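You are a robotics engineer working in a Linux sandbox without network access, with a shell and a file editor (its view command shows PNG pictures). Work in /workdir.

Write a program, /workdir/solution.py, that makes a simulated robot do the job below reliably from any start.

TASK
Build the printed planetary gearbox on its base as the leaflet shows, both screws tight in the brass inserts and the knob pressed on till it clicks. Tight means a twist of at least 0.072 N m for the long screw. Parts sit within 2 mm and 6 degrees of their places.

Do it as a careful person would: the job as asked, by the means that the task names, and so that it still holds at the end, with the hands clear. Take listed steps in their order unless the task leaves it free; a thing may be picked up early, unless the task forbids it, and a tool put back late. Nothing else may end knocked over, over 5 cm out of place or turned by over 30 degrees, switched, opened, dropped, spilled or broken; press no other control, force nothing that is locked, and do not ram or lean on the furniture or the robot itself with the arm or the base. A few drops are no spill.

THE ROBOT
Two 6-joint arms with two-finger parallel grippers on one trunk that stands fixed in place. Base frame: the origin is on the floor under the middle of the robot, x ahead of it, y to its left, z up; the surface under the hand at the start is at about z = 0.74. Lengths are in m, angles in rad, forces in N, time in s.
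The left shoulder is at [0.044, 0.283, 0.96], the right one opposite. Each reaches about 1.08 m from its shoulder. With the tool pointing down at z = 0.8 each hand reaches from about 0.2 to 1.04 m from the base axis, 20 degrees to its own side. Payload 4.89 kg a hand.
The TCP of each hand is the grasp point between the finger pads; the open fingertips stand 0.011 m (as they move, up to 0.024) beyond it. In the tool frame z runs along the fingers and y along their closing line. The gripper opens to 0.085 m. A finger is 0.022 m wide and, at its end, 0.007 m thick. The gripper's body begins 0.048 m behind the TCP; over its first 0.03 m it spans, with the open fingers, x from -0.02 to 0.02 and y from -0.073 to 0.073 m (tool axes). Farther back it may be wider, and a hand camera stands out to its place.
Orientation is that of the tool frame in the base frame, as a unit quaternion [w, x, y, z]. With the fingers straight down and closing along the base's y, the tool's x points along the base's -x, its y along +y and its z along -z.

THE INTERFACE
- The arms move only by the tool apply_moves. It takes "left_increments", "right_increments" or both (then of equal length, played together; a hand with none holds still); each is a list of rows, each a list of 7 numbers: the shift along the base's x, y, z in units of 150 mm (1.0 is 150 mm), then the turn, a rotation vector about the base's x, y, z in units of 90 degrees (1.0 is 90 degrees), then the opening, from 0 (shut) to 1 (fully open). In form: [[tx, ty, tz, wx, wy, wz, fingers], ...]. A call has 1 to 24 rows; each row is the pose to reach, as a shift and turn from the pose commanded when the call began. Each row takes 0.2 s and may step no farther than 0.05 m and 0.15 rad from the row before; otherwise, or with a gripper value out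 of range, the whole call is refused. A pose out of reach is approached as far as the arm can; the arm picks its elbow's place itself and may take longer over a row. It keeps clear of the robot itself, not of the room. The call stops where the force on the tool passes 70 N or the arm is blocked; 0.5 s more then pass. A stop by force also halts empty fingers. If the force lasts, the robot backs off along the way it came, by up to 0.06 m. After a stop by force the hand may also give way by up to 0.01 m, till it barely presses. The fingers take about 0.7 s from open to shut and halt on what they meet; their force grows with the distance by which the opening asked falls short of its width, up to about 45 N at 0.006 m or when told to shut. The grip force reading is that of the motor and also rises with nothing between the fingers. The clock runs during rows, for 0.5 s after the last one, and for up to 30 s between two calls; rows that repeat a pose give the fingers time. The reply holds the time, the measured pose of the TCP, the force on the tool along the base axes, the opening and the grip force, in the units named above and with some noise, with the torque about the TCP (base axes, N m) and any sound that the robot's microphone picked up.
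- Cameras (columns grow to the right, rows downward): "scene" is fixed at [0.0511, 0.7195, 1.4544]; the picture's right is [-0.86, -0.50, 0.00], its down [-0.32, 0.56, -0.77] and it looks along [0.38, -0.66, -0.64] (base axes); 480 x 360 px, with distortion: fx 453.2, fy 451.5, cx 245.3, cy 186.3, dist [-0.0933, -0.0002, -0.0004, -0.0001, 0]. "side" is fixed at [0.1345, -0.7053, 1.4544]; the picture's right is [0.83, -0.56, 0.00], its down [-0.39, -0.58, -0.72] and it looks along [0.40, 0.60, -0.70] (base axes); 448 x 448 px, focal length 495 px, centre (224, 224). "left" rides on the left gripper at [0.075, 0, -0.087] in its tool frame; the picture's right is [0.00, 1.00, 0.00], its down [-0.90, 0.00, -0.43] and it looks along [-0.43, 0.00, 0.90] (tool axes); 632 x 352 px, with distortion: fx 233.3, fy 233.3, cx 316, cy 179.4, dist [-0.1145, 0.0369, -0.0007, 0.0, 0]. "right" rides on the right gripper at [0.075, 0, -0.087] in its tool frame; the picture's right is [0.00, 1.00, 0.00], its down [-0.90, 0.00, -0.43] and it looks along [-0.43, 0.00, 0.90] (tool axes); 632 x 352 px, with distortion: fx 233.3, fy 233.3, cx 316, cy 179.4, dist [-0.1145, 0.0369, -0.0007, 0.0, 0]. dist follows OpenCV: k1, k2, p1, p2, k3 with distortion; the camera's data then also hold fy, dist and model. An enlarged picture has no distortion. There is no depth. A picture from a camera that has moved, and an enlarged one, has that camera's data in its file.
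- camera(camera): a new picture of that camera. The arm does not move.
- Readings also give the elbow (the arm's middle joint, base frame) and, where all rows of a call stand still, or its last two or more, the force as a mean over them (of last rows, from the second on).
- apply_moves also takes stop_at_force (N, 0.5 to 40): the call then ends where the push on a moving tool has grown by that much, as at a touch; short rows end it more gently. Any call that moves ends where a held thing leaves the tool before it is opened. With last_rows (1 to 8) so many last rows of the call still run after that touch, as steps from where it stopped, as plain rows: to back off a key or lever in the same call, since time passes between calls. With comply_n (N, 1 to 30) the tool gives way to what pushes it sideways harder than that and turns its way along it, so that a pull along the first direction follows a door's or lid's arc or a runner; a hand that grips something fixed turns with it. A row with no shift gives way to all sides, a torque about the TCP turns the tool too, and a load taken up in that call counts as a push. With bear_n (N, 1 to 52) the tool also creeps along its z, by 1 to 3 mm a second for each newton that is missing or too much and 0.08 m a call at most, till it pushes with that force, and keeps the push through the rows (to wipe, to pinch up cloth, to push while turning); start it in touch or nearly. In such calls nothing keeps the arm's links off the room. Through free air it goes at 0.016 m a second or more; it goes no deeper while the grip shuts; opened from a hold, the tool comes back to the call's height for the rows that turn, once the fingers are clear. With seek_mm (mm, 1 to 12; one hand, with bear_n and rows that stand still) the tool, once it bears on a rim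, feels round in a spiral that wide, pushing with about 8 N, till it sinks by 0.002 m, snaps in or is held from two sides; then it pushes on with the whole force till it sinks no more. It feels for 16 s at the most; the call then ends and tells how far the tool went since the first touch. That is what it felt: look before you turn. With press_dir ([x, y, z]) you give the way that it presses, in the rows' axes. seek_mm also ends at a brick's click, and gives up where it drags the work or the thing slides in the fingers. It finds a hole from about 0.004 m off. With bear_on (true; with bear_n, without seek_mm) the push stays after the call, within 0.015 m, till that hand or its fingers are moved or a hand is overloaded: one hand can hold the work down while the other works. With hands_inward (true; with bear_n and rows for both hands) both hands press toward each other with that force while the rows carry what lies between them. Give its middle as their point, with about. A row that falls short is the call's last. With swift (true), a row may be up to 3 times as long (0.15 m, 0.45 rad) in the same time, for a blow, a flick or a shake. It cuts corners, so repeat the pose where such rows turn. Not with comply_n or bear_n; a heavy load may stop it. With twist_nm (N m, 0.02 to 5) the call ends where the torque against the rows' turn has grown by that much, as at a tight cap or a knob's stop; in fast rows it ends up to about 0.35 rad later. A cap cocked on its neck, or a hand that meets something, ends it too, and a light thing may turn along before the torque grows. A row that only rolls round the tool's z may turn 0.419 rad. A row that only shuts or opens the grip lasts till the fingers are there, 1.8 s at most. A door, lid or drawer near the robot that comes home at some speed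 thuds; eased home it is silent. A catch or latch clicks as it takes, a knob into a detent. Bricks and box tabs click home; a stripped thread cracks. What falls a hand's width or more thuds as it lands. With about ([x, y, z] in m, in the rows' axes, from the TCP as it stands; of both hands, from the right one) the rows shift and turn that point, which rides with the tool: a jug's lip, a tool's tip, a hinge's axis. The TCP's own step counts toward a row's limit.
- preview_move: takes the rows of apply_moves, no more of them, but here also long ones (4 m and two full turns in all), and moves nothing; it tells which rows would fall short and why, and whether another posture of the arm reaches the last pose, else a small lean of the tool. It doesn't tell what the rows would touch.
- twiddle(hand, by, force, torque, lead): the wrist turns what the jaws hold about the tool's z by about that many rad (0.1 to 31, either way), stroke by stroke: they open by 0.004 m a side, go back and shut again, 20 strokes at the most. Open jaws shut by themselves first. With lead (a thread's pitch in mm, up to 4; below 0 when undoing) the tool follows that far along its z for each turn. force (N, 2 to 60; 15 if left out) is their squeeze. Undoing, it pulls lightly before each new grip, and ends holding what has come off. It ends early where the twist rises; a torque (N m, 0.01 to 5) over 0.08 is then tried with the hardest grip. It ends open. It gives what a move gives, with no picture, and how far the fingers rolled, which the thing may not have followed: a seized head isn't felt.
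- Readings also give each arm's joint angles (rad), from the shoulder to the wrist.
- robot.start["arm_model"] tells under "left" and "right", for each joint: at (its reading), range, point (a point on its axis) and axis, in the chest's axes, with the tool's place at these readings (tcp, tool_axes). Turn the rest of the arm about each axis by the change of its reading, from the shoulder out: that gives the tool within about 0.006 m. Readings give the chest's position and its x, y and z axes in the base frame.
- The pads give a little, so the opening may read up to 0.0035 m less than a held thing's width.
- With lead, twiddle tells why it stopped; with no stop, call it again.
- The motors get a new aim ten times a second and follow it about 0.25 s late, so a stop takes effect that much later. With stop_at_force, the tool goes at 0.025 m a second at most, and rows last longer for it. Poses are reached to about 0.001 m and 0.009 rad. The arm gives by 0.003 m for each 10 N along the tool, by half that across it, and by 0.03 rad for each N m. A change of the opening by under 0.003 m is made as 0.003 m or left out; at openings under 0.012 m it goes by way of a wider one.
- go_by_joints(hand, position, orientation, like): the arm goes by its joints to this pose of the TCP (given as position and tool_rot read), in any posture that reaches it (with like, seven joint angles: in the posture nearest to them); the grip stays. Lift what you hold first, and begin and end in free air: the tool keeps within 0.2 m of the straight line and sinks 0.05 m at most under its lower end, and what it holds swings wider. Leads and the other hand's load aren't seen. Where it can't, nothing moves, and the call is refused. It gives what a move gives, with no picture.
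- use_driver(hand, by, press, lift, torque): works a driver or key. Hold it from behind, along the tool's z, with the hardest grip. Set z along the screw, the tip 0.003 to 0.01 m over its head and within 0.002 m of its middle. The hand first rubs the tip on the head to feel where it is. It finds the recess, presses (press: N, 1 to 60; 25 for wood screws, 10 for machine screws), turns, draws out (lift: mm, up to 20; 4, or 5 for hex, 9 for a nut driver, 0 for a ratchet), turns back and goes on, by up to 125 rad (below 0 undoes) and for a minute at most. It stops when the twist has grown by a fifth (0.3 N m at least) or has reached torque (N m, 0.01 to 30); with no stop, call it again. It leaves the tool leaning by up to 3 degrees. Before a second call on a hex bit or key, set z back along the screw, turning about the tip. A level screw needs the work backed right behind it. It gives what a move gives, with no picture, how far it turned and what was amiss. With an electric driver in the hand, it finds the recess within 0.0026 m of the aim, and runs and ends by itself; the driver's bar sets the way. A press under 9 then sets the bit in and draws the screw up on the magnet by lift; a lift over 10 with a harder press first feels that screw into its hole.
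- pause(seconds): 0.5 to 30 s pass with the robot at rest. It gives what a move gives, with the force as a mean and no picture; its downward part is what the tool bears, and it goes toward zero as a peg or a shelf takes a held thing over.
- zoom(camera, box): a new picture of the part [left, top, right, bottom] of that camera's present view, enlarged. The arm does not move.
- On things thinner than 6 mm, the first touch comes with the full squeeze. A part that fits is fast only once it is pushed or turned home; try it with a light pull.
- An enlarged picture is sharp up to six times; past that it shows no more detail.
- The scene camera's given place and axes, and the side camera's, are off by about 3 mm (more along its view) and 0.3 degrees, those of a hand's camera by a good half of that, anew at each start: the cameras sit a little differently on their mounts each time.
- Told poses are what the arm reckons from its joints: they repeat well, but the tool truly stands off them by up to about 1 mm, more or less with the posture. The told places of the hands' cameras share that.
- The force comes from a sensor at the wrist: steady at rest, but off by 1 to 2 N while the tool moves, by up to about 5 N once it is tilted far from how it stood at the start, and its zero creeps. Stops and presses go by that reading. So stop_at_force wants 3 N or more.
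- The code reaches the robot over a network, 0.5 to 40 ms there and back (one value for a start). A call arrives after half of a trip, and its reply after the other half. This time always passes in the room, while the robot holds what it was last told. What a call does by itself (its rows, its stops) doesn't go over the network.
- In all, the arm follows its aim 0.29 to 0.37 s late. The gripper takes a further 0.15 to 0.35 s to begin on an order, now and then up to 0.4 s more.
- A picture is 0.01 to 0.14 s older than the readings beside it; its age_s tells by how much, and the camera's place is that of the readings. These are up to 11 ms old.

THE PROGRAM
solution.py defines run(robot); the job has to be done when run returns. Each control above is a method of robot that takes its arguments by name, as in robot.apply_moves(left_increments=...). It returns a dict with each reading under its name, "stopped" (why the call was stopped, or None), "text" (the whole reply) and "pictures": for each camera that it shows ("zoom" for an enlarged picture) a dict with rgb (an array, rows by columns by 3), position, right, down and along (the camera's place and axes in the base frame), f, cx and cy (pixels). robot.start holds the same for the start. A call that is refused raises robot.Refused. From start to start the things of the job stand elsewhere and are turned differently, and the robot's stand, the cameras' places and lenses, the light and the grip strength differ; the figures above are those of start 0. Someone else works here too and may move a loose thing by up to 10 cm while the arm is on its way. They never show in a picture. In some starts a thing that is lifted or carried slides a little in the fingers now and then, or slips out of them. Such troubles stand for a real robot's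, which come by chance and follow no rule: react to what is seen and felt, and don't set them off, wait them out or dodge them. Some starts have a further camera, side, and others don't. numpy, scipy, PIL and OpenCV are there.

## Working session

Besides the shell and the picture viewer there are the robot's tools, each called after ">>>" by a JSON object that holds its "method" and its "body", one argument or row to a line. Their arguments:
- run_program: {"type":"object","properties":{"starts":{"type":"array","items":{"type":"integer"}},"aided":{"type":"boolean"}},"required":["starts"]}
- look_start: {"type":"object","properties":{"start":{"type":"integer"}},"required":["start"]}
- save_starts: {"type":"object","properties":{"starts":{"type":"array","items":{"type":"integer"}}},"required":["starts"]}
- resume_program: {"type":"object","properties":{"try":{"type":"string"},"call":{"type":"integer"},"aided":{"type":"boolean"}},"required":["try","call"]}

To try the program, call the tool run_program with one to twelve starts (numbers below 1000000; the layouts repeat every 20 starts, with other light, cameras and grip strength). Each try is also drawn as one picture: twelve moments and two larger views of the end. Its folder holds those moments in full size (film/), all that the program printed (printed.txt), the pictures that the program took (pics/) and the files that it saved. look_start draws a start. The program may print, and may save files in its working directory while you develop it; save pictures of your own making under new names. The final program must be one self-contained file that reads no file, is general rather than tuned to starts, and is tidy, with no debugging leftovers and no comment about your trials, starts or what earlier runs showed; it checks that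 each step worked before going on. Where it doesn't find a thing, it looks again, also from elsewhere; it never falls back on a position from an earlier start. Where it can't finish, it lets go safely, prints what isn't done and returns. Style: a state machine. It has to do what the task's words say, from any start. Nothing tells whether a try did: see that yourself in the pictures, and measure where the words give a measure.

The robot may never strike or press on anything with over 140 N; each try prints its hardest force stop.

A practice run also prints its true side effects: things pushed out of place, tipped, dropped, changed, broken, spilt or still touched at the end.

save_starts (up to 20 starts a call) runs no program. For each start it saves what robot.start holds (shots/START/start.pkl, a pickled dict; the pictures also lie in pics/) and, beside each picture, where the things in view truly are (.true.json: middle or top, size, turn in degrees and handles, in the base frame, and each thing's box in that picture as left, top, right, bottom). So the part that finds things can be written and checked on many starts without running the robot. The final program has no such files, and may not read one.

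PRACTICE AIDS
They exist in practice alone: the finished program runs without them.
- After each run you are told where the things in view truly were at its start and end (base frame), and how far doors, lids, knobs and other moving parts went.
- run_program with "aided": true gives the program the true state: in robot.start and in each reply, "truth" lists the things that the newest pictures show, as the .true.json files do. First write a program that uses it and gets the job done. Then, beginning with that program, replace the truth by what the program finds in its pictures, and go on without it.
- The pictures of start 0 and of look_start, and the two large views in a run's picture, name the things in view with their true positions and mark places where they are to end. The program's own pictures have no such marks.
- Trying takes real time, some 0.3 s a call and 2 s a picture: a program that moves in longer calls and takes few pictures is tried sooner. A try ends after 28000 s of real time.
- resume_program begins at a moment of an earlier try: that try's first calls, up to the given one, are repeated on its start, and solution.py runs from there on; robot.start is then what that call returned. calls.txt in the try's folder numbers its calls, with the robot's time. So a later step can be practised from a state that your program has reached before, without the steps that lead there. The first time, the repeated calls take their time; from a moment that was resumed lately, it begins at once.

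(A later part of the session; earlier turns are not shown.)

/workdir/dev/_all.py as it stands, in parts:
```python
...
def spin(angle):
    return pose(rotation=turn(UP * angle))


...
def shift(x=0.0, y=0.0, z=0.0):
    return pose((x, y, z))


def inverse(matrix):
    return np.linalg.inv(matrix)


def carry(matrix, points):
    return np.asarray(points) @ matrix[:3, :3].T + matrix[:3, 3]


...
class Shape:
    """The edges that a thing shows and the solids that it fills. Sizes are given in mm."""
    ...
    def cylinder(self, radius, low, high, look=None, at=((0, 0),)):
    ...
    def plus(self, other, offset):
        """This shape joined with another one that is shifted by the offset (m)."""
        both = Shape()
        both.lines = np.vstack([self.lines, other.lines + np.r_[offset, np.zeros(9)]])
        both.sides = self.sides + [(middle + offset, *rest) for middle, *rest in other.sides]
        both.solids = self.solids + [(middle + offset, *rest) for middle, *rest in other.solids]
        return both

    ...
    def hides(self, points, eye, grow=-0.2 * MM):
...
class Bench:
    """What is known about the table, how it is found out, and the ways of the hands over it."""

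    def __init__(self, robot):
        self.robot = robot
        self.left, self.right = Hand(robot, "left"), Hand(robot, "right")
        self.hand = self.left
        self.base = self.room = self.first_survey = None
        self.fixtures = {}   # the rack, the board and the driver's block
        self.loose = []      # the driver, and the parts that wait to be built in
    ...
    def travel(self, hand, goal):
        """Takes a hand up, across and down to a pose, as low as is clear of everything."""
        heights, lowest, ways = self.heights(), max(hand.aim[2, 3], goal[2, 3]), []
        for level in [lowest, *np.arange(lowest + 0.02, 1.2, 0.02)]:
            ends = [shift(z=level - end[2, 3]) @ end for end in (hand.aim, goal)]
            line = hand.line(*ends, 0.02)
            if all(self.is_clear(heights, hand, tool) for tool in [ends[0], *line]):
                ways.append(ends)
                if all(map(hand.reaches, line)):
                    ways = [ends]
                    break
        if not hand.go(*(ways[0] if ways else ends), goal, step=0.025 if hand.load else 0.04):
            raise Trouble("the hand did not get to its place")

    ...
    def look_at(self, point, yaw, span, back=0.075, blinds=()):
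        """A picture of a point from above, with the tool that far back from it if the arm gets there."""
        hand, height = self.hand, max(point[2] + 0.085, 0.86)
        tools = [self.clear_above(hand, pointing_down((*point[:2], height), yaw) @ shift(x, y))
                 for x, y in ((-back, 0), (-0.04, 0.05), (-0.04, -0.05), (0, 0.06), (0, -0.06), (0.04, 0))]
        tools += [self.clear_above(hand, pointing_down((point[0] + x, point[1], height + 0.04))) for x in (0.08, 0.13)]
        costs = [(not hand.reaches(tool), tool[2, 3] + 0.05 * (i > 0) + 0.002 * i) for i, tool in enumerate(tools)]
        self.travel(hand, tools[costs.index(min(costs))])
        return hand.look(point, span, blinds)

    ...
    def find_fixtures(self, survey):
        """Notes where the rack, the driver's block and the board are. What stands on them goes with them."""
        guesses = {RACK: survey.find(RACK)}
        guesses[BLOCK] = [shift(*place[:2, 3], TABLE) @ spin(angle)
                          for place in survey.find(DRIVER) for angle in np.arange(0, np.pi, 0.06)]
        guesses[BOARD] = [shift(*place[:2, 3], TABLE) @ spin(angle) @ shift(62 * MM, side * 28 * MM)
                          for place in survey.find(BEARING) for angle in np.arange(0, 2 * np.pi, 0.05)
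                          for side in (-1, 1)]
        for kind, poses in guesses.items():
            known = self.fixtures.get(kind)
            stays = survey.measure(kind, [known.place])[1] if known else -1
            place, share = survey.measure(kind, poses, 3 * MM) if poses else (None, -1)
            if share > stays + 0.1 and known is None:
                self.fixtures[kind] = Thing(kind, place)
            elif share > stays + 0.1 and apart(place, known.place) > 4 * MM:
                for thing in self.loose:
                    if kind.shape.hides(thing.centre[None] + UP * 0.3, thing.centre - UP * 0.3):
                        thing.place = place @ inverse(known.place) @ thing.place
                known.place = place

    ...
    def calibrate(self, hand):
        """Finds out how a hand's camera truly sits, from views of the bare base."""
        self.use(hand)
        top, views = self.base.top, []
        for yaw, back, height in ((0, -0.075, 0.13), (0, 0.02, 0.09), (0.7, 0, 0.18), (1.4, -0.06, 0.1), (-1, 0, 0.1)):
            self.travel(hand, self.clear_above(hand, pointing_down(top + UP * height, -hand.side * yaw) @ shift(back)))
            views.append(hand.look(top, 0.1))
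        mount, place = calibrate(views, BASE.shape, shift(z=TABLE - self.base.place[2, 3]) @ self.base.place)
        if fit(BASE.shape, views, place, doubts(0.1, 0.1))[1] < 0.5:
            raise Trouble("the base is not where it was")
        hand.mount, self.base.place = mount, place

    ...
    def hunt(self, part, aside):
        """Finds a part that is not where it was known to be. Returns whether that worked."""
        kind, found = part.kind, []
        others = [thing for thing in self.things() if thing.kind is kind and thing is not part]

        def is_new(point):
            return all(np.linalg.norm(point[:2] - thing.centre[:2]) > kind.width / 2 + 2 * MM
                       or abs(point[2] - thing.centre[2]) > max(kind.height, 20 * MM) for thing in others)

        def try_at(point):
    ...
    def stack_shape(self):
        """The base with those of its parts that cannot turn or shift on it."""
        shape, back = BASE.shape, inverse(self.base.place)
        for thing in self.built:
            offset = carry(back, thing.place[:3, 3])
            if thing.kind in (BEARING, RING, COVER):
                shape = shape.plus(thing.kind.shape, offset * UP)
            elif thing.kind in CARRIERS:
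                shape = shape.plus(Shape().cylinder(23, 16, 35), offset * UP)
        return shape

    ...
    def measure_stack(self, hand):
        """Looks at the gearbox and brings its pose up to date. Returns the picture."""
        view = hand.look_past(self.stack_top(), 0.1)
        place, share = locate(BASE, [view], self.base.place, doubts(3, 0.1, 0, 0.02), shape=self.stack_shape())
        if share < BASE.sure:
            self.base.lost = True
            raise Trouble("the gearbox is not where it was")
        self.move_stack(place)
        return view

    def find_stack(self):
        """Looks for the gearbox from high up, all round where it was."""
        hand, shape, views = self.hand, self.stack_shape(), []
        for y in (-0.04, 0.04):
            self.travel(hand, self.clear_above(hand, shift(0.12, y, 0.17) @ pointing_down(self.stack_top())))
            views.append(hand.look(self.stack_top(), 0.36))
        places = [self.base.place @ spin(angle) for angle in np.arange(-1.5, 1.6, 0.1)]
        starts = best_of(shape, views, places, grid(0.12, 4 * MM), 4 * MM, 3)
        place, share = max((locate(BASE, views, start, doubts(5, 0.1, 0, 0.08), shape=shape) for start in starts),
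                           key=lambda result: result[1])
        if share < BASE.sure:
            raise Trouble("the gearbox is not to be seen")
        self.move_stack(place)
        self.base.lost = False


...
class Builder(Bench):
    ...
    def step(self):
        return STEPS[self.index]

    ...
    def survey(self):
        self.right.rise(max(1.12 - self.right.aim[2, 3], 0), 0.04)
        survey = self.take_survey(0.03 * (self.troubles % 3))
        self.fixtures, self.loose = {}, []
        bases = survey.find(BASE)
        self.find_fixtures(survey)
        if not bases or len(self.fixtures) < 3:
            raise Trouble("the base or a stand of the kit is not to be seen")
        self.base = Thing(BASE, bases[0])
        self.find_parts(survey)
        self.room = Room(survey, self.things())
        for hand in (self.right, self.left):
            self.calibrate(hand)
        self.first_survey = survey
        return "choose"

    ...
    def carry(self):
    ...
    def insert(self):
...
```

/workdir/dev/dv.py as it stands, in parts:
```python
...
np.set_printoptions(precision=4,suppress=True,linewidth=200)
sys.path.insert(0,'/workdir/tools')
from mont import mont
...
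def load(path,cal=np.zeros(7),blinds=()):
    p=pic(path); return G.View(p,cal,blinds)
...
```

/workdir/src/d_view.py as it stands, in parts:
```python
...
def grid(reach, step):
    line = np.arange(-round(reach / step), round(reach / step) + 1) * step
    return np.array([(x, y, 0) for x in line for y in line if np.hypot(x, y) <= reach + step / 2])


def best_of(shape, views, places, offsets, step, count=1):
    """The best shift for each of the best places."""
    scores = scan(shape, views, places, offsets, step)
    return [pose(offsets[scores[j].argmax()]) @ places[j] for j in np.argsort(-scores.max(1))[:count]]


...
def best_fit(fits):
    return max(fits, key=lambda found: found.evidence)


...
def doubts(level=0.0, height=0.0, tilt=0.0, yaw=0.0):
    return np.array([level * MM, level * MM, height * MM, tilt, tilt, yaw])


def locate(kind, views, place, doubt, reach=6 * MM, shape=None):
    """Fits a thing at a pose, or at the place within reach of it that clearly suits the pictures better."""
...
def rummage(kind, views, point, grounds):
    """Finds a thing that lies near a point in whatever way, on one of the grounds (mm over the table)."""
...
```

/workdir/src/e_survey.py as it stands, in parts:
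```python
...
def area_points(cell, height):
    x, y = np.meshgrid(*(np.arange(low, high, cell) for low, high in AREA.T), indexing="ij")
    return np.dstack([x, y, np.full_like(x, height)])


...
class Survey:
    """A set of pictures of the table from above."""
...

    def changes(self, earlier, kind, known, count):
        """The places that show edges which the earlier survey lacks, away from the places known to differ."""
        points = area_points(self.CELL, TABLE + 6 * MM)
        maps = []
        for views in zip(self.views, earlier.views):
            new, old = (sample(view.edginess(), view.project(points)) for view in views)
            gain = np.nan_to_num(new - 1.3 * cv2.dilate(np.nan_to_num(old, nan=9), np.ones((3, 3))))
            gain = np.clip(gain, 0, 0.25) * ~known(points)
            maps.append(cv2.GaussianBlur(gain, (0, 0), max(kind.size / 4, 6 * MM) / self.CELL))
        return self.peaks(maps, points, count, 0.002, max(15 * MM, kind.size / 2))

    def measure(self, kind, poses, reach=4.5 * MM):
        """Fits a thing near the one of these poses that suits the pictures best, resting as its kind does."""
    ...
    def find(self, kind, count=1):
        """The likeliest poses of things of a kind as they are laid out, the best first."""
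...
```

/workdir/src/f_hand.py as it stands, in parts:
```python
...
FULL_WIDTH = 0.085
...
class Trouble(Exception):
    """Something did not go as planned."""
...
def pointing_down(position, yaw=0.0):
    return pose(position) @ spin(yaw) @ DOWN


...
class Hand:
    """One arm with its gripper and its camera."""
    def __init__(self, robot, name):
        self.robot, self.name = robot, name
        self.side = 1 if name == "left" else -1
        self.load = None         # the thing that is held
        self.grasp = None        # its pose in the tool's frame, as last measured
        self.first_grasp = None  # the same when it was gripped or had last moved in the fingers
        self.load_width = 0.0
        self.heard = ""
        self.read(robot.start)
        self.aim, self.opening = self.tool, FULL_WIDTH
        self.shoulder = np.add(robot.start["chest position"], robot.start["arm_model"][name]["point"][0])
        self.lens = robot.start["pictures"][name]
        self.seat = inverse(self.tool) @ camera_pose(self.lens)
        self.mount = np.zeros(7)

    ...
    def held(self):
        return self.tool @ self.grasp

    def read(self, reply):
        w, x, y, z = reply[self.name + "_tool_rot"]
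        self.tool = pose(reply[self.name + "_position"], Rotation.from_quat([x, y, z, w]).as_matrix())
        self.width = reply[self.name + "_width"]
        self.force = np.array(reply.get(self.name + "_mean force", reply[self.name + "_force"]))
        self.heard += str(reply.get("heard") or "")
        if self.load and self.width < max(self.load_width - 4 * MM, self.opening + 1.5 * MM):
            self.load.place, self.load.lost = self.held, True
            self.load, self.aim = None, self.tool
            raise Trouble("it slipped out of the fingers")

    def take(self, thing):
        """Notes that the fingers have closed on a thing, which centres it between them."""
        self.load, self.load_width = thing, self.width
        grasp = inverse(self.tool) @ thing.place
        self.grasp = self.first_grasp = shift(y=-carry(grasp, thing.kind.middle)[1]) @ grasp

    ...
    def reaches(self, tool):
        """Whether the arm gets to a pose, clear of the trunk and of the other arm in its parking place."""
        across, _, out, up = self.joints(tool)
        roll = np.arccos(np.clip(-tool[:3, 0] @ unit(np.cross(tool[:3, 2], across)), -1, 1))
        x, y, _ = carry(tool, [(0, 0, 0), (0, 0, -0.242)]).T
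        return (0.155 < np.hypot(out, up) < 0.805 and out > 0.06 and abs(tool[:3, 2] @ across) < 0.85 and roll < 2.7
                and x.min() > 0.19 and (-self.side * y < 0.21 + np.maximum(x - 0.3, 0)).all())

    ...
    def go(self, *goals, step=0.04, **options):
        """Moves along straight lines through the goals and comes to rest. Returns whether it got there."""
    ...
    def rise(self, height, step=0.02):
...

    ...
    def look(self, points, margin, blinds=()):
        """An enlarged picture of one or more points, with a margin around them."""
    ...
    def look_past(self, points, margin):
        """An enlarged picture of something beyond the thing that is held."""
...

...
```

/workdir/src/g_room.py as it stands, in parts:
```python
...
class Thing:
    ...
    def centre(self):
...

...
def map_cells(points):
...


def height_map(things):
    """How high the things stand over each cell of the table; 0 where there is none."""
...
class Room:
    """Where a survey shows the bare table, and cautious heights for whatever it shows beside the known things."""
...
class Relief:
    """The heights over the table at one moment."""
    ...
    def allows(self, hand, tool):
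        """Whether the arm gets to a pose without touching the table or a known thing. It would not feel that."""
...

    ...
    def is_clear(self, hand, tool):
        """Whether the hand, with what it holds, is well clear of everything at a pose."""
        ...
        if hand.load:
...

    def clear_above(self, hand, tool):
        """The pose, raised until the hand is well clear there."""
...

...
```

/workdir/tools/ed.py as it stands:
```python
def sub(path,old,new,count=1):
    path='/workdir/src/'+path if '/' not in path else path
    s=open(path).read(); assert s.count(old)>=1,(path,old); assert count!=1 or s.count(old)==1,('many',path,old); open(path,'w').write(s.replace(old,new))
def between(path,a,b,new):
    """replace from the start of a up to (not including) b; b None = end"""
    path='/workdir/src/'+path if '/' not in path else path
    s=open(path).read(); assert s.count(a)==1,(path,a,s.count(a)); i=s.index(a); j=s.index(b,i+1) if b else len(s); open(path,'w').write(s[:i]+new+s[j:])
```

```bash
cd /workdir && cat > src/i_bench.py <<'EOF'
# ---------------------------------------------------------------- the workbench

SURVEY_STATIONS = [(x, y) for x, way in ((0.575, 1), (0.335, -1)) for y in (-0.48, -0.25, 0.0, 0.2)[::way]]
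CARRIERS = (OUTPUT_CARRIER, MIDDLE_CARRIER)
PLAIN = 0.62   # the share of agreeing edges that leaves no doubt


class Bench:
    """What is known about the table, how it is found out, and the ways of the hands over it."""

    def __init__(self, robot):
        self.robot = robot
        self.left, self.right = Hand(robot, "left"), Hand(robot, "right")
        self.hand = self.left
        self.base = self.room = self.first_room = self.first_survey = None
        self.fixtures = {}   # the rack, the board and the driver's block
        self.loose = []      # the driver, and the parts that wait to be built in
        self.built = []      # parts that are home

    def things(self):
        return [self.base, *self.fixtures.values(), *self.loose, *self.built]

    def last(self, *kinds):
        return next(thing for thing in reversed(self.built) if thing.kind in kinds)

    def relief(self, without=None):
        away = (without, self.right.load, self.left.load)
        return Relief(self.room, [thing for thing in self.things() if thing not in away])

    # ------------------------------------------------------------ getting about

    def travel(self, hand, goal):
        """Takes a hand up, across and down to a pose, as low as is clear of everything."""
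        relief, lowest, ways = self.relief(), max(hand.aim[2, 3], goal[2, 3]), []
        for level in [lowest, *np.arange(lowest + 0.02, 1.2, 0.02)]:
            ends = [shift(z=level - end[2, 3]) @ end for end in (hand.aim, goal)]
            line = hand.line(*ends, 0.02)
            if all(relief.is_clear(hand, tool) for tool in [ends[0], *line]):
                ways.append(ends)
                if all(map(hand.reaches, line)):
                    ways = [ends]
                    break
        if not hand.go(*(ways[0] if ways else ends), goal, step=0.025 if hand.load else 0.04):
            raise Trouble("the hand did not get to its place")

    def hover(self, hand, *tools):
        """Takes a hand to one of the poses, raised until it is clear there. The first is preferred, then low ones."""
        relief = self.relief()
        tools = [relief.clear_above(hand, tool) for tool in tools]
        costs = [tool[2, 3] + 0.05 * (i > 0) + 0.002 * i if hand.reaches(tool) else np.inf
                 for i, tool in enumerate(tools)]
        if min(costs) == np.inf:
            raise Trouble("the place is out of the hand's reach")
        self.travel(hand, tools[np.argmin(costs)])

    def look_at(self, point, yaw, margin, back=0.075, blinds=()):
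        """A picture of a point from above, with the tool that far back from it if the arm gets there."""
        over = np.r_[point[:2], max(point[2] + 0.085, 0.86)]
        offsets = (-back, 0), (-0.04, 0.05), (-0.04, -0.05), (0, 0.06), (0, -0.06), (0.04, 0)
        self.hover(self.hand, *(pointing_down(over, yaw) @ shift(x, y) for x, y in offsets),
                   *(pointing_down(over + (x, 0, 0.04)) for x in (0.08, 0.13)))
        return self.hand.look(point, margin, blinds)

    def park(self, hand):
        raised = shift(z=max(1.13 - hand.aim[2, 3], 0)) @ hand.aim
        if not hand.go(raised, pointing_down((0.35, 0.68 * hand.side, 1.15))):
            raise Trouble("the hand did not get out of the way")

    def use(self, hand):
        if hand is not self.hand:
            self.park(self.hand)
            self.hand = hand

    # ------------------------------------------------------------ learning the table

    def take_survey(self, aside=0.0):
        self.use(self.right)
        hand, views = self.right, []
        hand.opening = FULL_WIDTH
        hand.rise(1.12 - hand.aim[2, 3], 0.04)
        for x, y in np.add(SURVEY_STATIONS, (0.4 * aside, -aside)):
            hand.go(pointing_down((x, y, 1.12)))
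            views.append(hand.look((x + 0.006, y, TABLE), 0.215))
        return Survey(views)

    def find_fixtures(self, survey):
        """Notes where the rack, the driver's block and the board are. What stands on them goes with them."""
        guesses = {RACK: survey.find(RACK)}
        guesses[BLOCK] = [shift(*place[:2, 3], TABLE) @ spin(angle)
                          for place in survey.find(DRIVER) for angle in np.arange(0, np.pi, 0.06)]
        guesses[BOARD] = [shift(*place[:2, 3], TABLE) @ spin(angle) @ shift(62 * MM, side * 28 * MM)
                          for place in survey.find(BEARING) for angle in np.arange(0, 2 * np.pi, 0.05)
                          for side in (-1, 1)]
        for kind, poses in guesses.items():
            if not poses:
                continue
            found, known = survey.measure(kind, poses, 3 * MM), self.fixtures.get(kind)
            if known is None:
                self.fixtures[kind] = Thing(kind, found.place)
            elif found.share > survey.measure(kind, [known.place]).share + 0.1:
                for thing in self.loose:
                    if kind.shape.hides(carry(inverse(known.place), [thing.centre + 0.3 * UP]), -0.3 * UP
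                                        + carry(inverse(known.place), thing.centre)):
                        thing.place = found.place @ inverse(known.place) @ thing.place
                known.place = found.place

    def find_things(self, survey, kinds):
        """Notes the base, the fixtures with what stands in them, and the parts of these kinds."""
        self.fixtures, self.loose, bases = {}, [], survey.find(BASE)
        self.find_fixtures(survey)
        if not bases or len(self.fixtures) < 3:
            raise Trouble("the base or a stand of the kit is not to be seen")
        self.base = self.base or Thing(BASE, bases[0])
        self.loose = [Thing(kind, self.fixtures[RACK].place @ shift(x * MM, 0, 6 * MM))
                      for kind, x in zip((DOWEL, DOWEL, SCREW, SCREW), RACK_SLOTS)]
        self.loose.append(Thing(DRIVER, self.fixtures[BLOCK].place))
        for kind in kinds:
            self.loose += [Thing(kind, place) for place in survey.find(kind, sum(step.kind is kind for step in STEPS))]
        self.room = Room(survey, self.things())

    def calibrate(self, hand):
        """Finds out how a hand's camera truly sits, from views of the bare base."""
        self.use(hand)
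        top, views = self.base.top, []
        for yaw, back, height in ((0, -0.075, 0.13), (0, 0.02, 0.09), (0.7, 0, 0.18), (1.4, -0.06, 0.1), (-1, 0, 0.1)):
            self.hover(hand, pointing_down(top + UP * height, -hand.side * yaw) @ shift(back), hand.aim)
            views.append(hand.look(top, 0.05))
        mount, place = calibrate(views, BASE.shape, self.base.place)
        if fit(BASE.shape, views, place, doubts(0.1, 0.1)).share < 0.5:
            raise Trouble("the base is not where it was")
        hand.mount, self.base.place = mount, place

    def inspect(self, part, point):
        """Looks closely, from three sides, for a part that lies near a point."""
        kind, relief = part.kind, self.relief(part)
        over = pointing_down((point[0] + 0.075, point[1], 0.9))
        if not relief.allows(self.hand, over):
            self.use(self.right if relief.allows(self.right, over) or point[1] < 0 else self.left)
        self.hand.opening = FULL_WIDTH
        grounds = relief.grounds(point, kind.size / 2)
        target = np.r_[point[:2], TABLE + grounds[0] * MM + kind.width / 2]
        views = [self.look_at(target, yaw * self.hand.side, 0.65 * kind.size + 0.025, back)
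                 for yaw, back in ((0, 0.075), (-0.6, 0.0), (0.9, 0.01))]
        return rummage(kind, views, target, grounds)

    def likely_places(self, part, aside):
        """The points at which a lost part may be: where it was, what a new survey shows, and on the gearbox."""
        kind = part.kind
        if kind is not DRIVER:
            yield part.centre
        survey = self.take_survey(aside)
        self.find_fixtures(survey)
        self.room = Room(survey, self.things())
        ignored = (height_map([self.base]) > 0) | (self.first_room.guessed > TABLE + 0.06)
        points = [carry(place, UP * kind.height / 2) for place in survey.find(kind, 8)] if kind.mark else []
        points = [point for point in points if not ignored[map_cells(point)] and self.is_unclaimed(part, point)][:3]
        if aside == 0:
            points += [point for point, _ in survey.changes(self.first_survey, kind, ignored, 6)]
        yield from [*points, self.base.top, part.centre]

    def is_unclaimed(self, part, point):
        """Whether no other thing of the part's kind is known to be at a point."""
        kind = part.kind
        return all(np.linalg.norm(point[:2] - thing.centre[:2]) > kind.width / 2 + 2 * MM
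                   or abs(point[2] - thing.centre[2]) > max(kind.height, 20 * MM)
                   for thing in self.things() if thing.kind is kind and thing is not part)

    def hunt(self, part, aside):
        """Finds a part that is not where it was known to be."""
        finds = []
        for point in self.likely_places(part, aside):
            try:
                found = self.inspect(part, point)
            except Trouble:
                continue
            if found.share > part.kind.sure and self.is_unclaimed(part, carry(found.place, UP * part.kind.height / 2)):
                finds.append(found)
                if found.share > min(part.kind.sure + 0.15, PLAIN):
                    break
        if not finds:
            raise Trouble("it is not to be seen")
        part.place, part.lost = max(finds, key=lambda found: found.share).place, False

    # ------------------------------------------------------------ the gearbox

    def stack_shape(self):
        """The base with those of its parts that cannot turn or shift on it."""
        shape, back = BASE.shape, inverse(self.base.place)
        for thing in self.built:
            offset = carry(back, thing.place[:3, 3])
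            if thing.kind in (BEARING, RING, COVER):
                shape = shape.plus(thing.kind.shape, offset * UP)
            elif thing.kind in CARRIERS:
                shape = shape.plus(Shape().cylinder(23, 16, 35), offset * UP)
        return shape

    def stack_top(self):
        return max((thing.top for thing in (self.base, *self.built) if thing.kind in (BASE, RING, COVER)),
                   key=lambda point: point[2])

    def move_stack(self, place):
        change = place @ inverse(self.base.place)
        for thing in (self.base, *self.built):
            thing.place = change @ thing.place

    def measure_stack(self, hand):
        """Looks at the gearbox and brings its pose up to date. Returns the picture."""
        view = hand.look_past(self.stack_top(), 0.05)
        found = locate(BASE, [view], self.base.place, doubts(3, 0, 0, 0.02), shape=self.stack_shape())
        if found.share < BASE.sure:
            self.base.lost = True
            raise Trouble("the gearbox is not where it was")
        self.move_stack(found.place)
        return view

    def find_stack(self):
        """Looks for the gearbox from high up, all round where it was."""
        hand, shape, views = self.hand, self.stack_shape(), []
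        for y in (-0.04, 0.04):
            self.hover(hand, shift(0.12, y, 0.17) @ pointing_down(self.stack_top()))
            views.append(hand.look_past(self.stack_top(), 0.18))
        places = [self.base.place @ spin(angle) for angle in np.arange(-1.5, 1.6, 0.1)]
        starts = best_of(shape, views, places, grid(0.12, 4 * MM), 4 * MM, 3)
        found = best_fit(locate(BASE, views, start, doubts(5, 0, 0, 0.08), shape=shape)
                         for start in [self.base.place, *starts])
        if found.share < BASE.sure:
            raise Trouble("the gearbox is not to be seen")
        self.move_stack(found.place)
        self.base.lost = False


EOF
python3 - <<'EOF'
import sys; sys.path.insert(0,'/workdir/tools')
from ed import *
sub('i_bench.py','''                    if kind.shape.hides(carry(inverse(known.place), [thing.centre + 0.3 * UP]), -0.3 * UP
                                        + carry(inverse(known.place), thing.centre)):
''','''                    if height_map([known])[map_cells(thing.centre)] > 0:
''')
sub('f_hand.py','''        self.load_width = 0.0
''','')
sub('f_hand.py','''        if self.load and self.width < max(self.load_width - 4 * MM, self.opening + 1.5 * MM):
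            self.load.place, self.load.lost = self.held, True
''','''        if self.load and self.width < self.opening + 1.5 * MM:
            self.load.place, self.load.lost = shift(z=TABLE - self.held[2, 3]) @ self.held, True
''')
sub('f_hand.py','''        self.load, self.load_width = thing, self.width
        grasp = inverse(self.tool) @ thing.place
''','''        self.load, grasp = thing, inverse(self.tool) @ thing.place
''')
sub('e_survey.py','''    def changes(self, earlier, kind, known, count):
        """The places that show edges which the earlier survey lacks, away from the places known to differ."""''','''    def changes(self, earlier, kind, ignored, count):
        """The places that show edges which the earlier survey lacks, but for those on a map of ignored places."""''')
sub('e_survey.py','''            gain = np.clip(gain, 0, 0.25) * ~known(points)
''','''            gain = np.clip(gain, 0, 0.25) * (1 - ignored)
''')
sub('e_survey.py','''        points = area_points(self.CELL, TABLE + 6 * MM)
        maps = []
''','''        points, maps = area_points(self.CELL, TABLE + 6 * MM), []
        ignored = cv2.dilate(ignored.astype(np.uint8), np.ones((13, 13)))[map_cells(points)]
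''')
EOF
```

```text
(no output)
```

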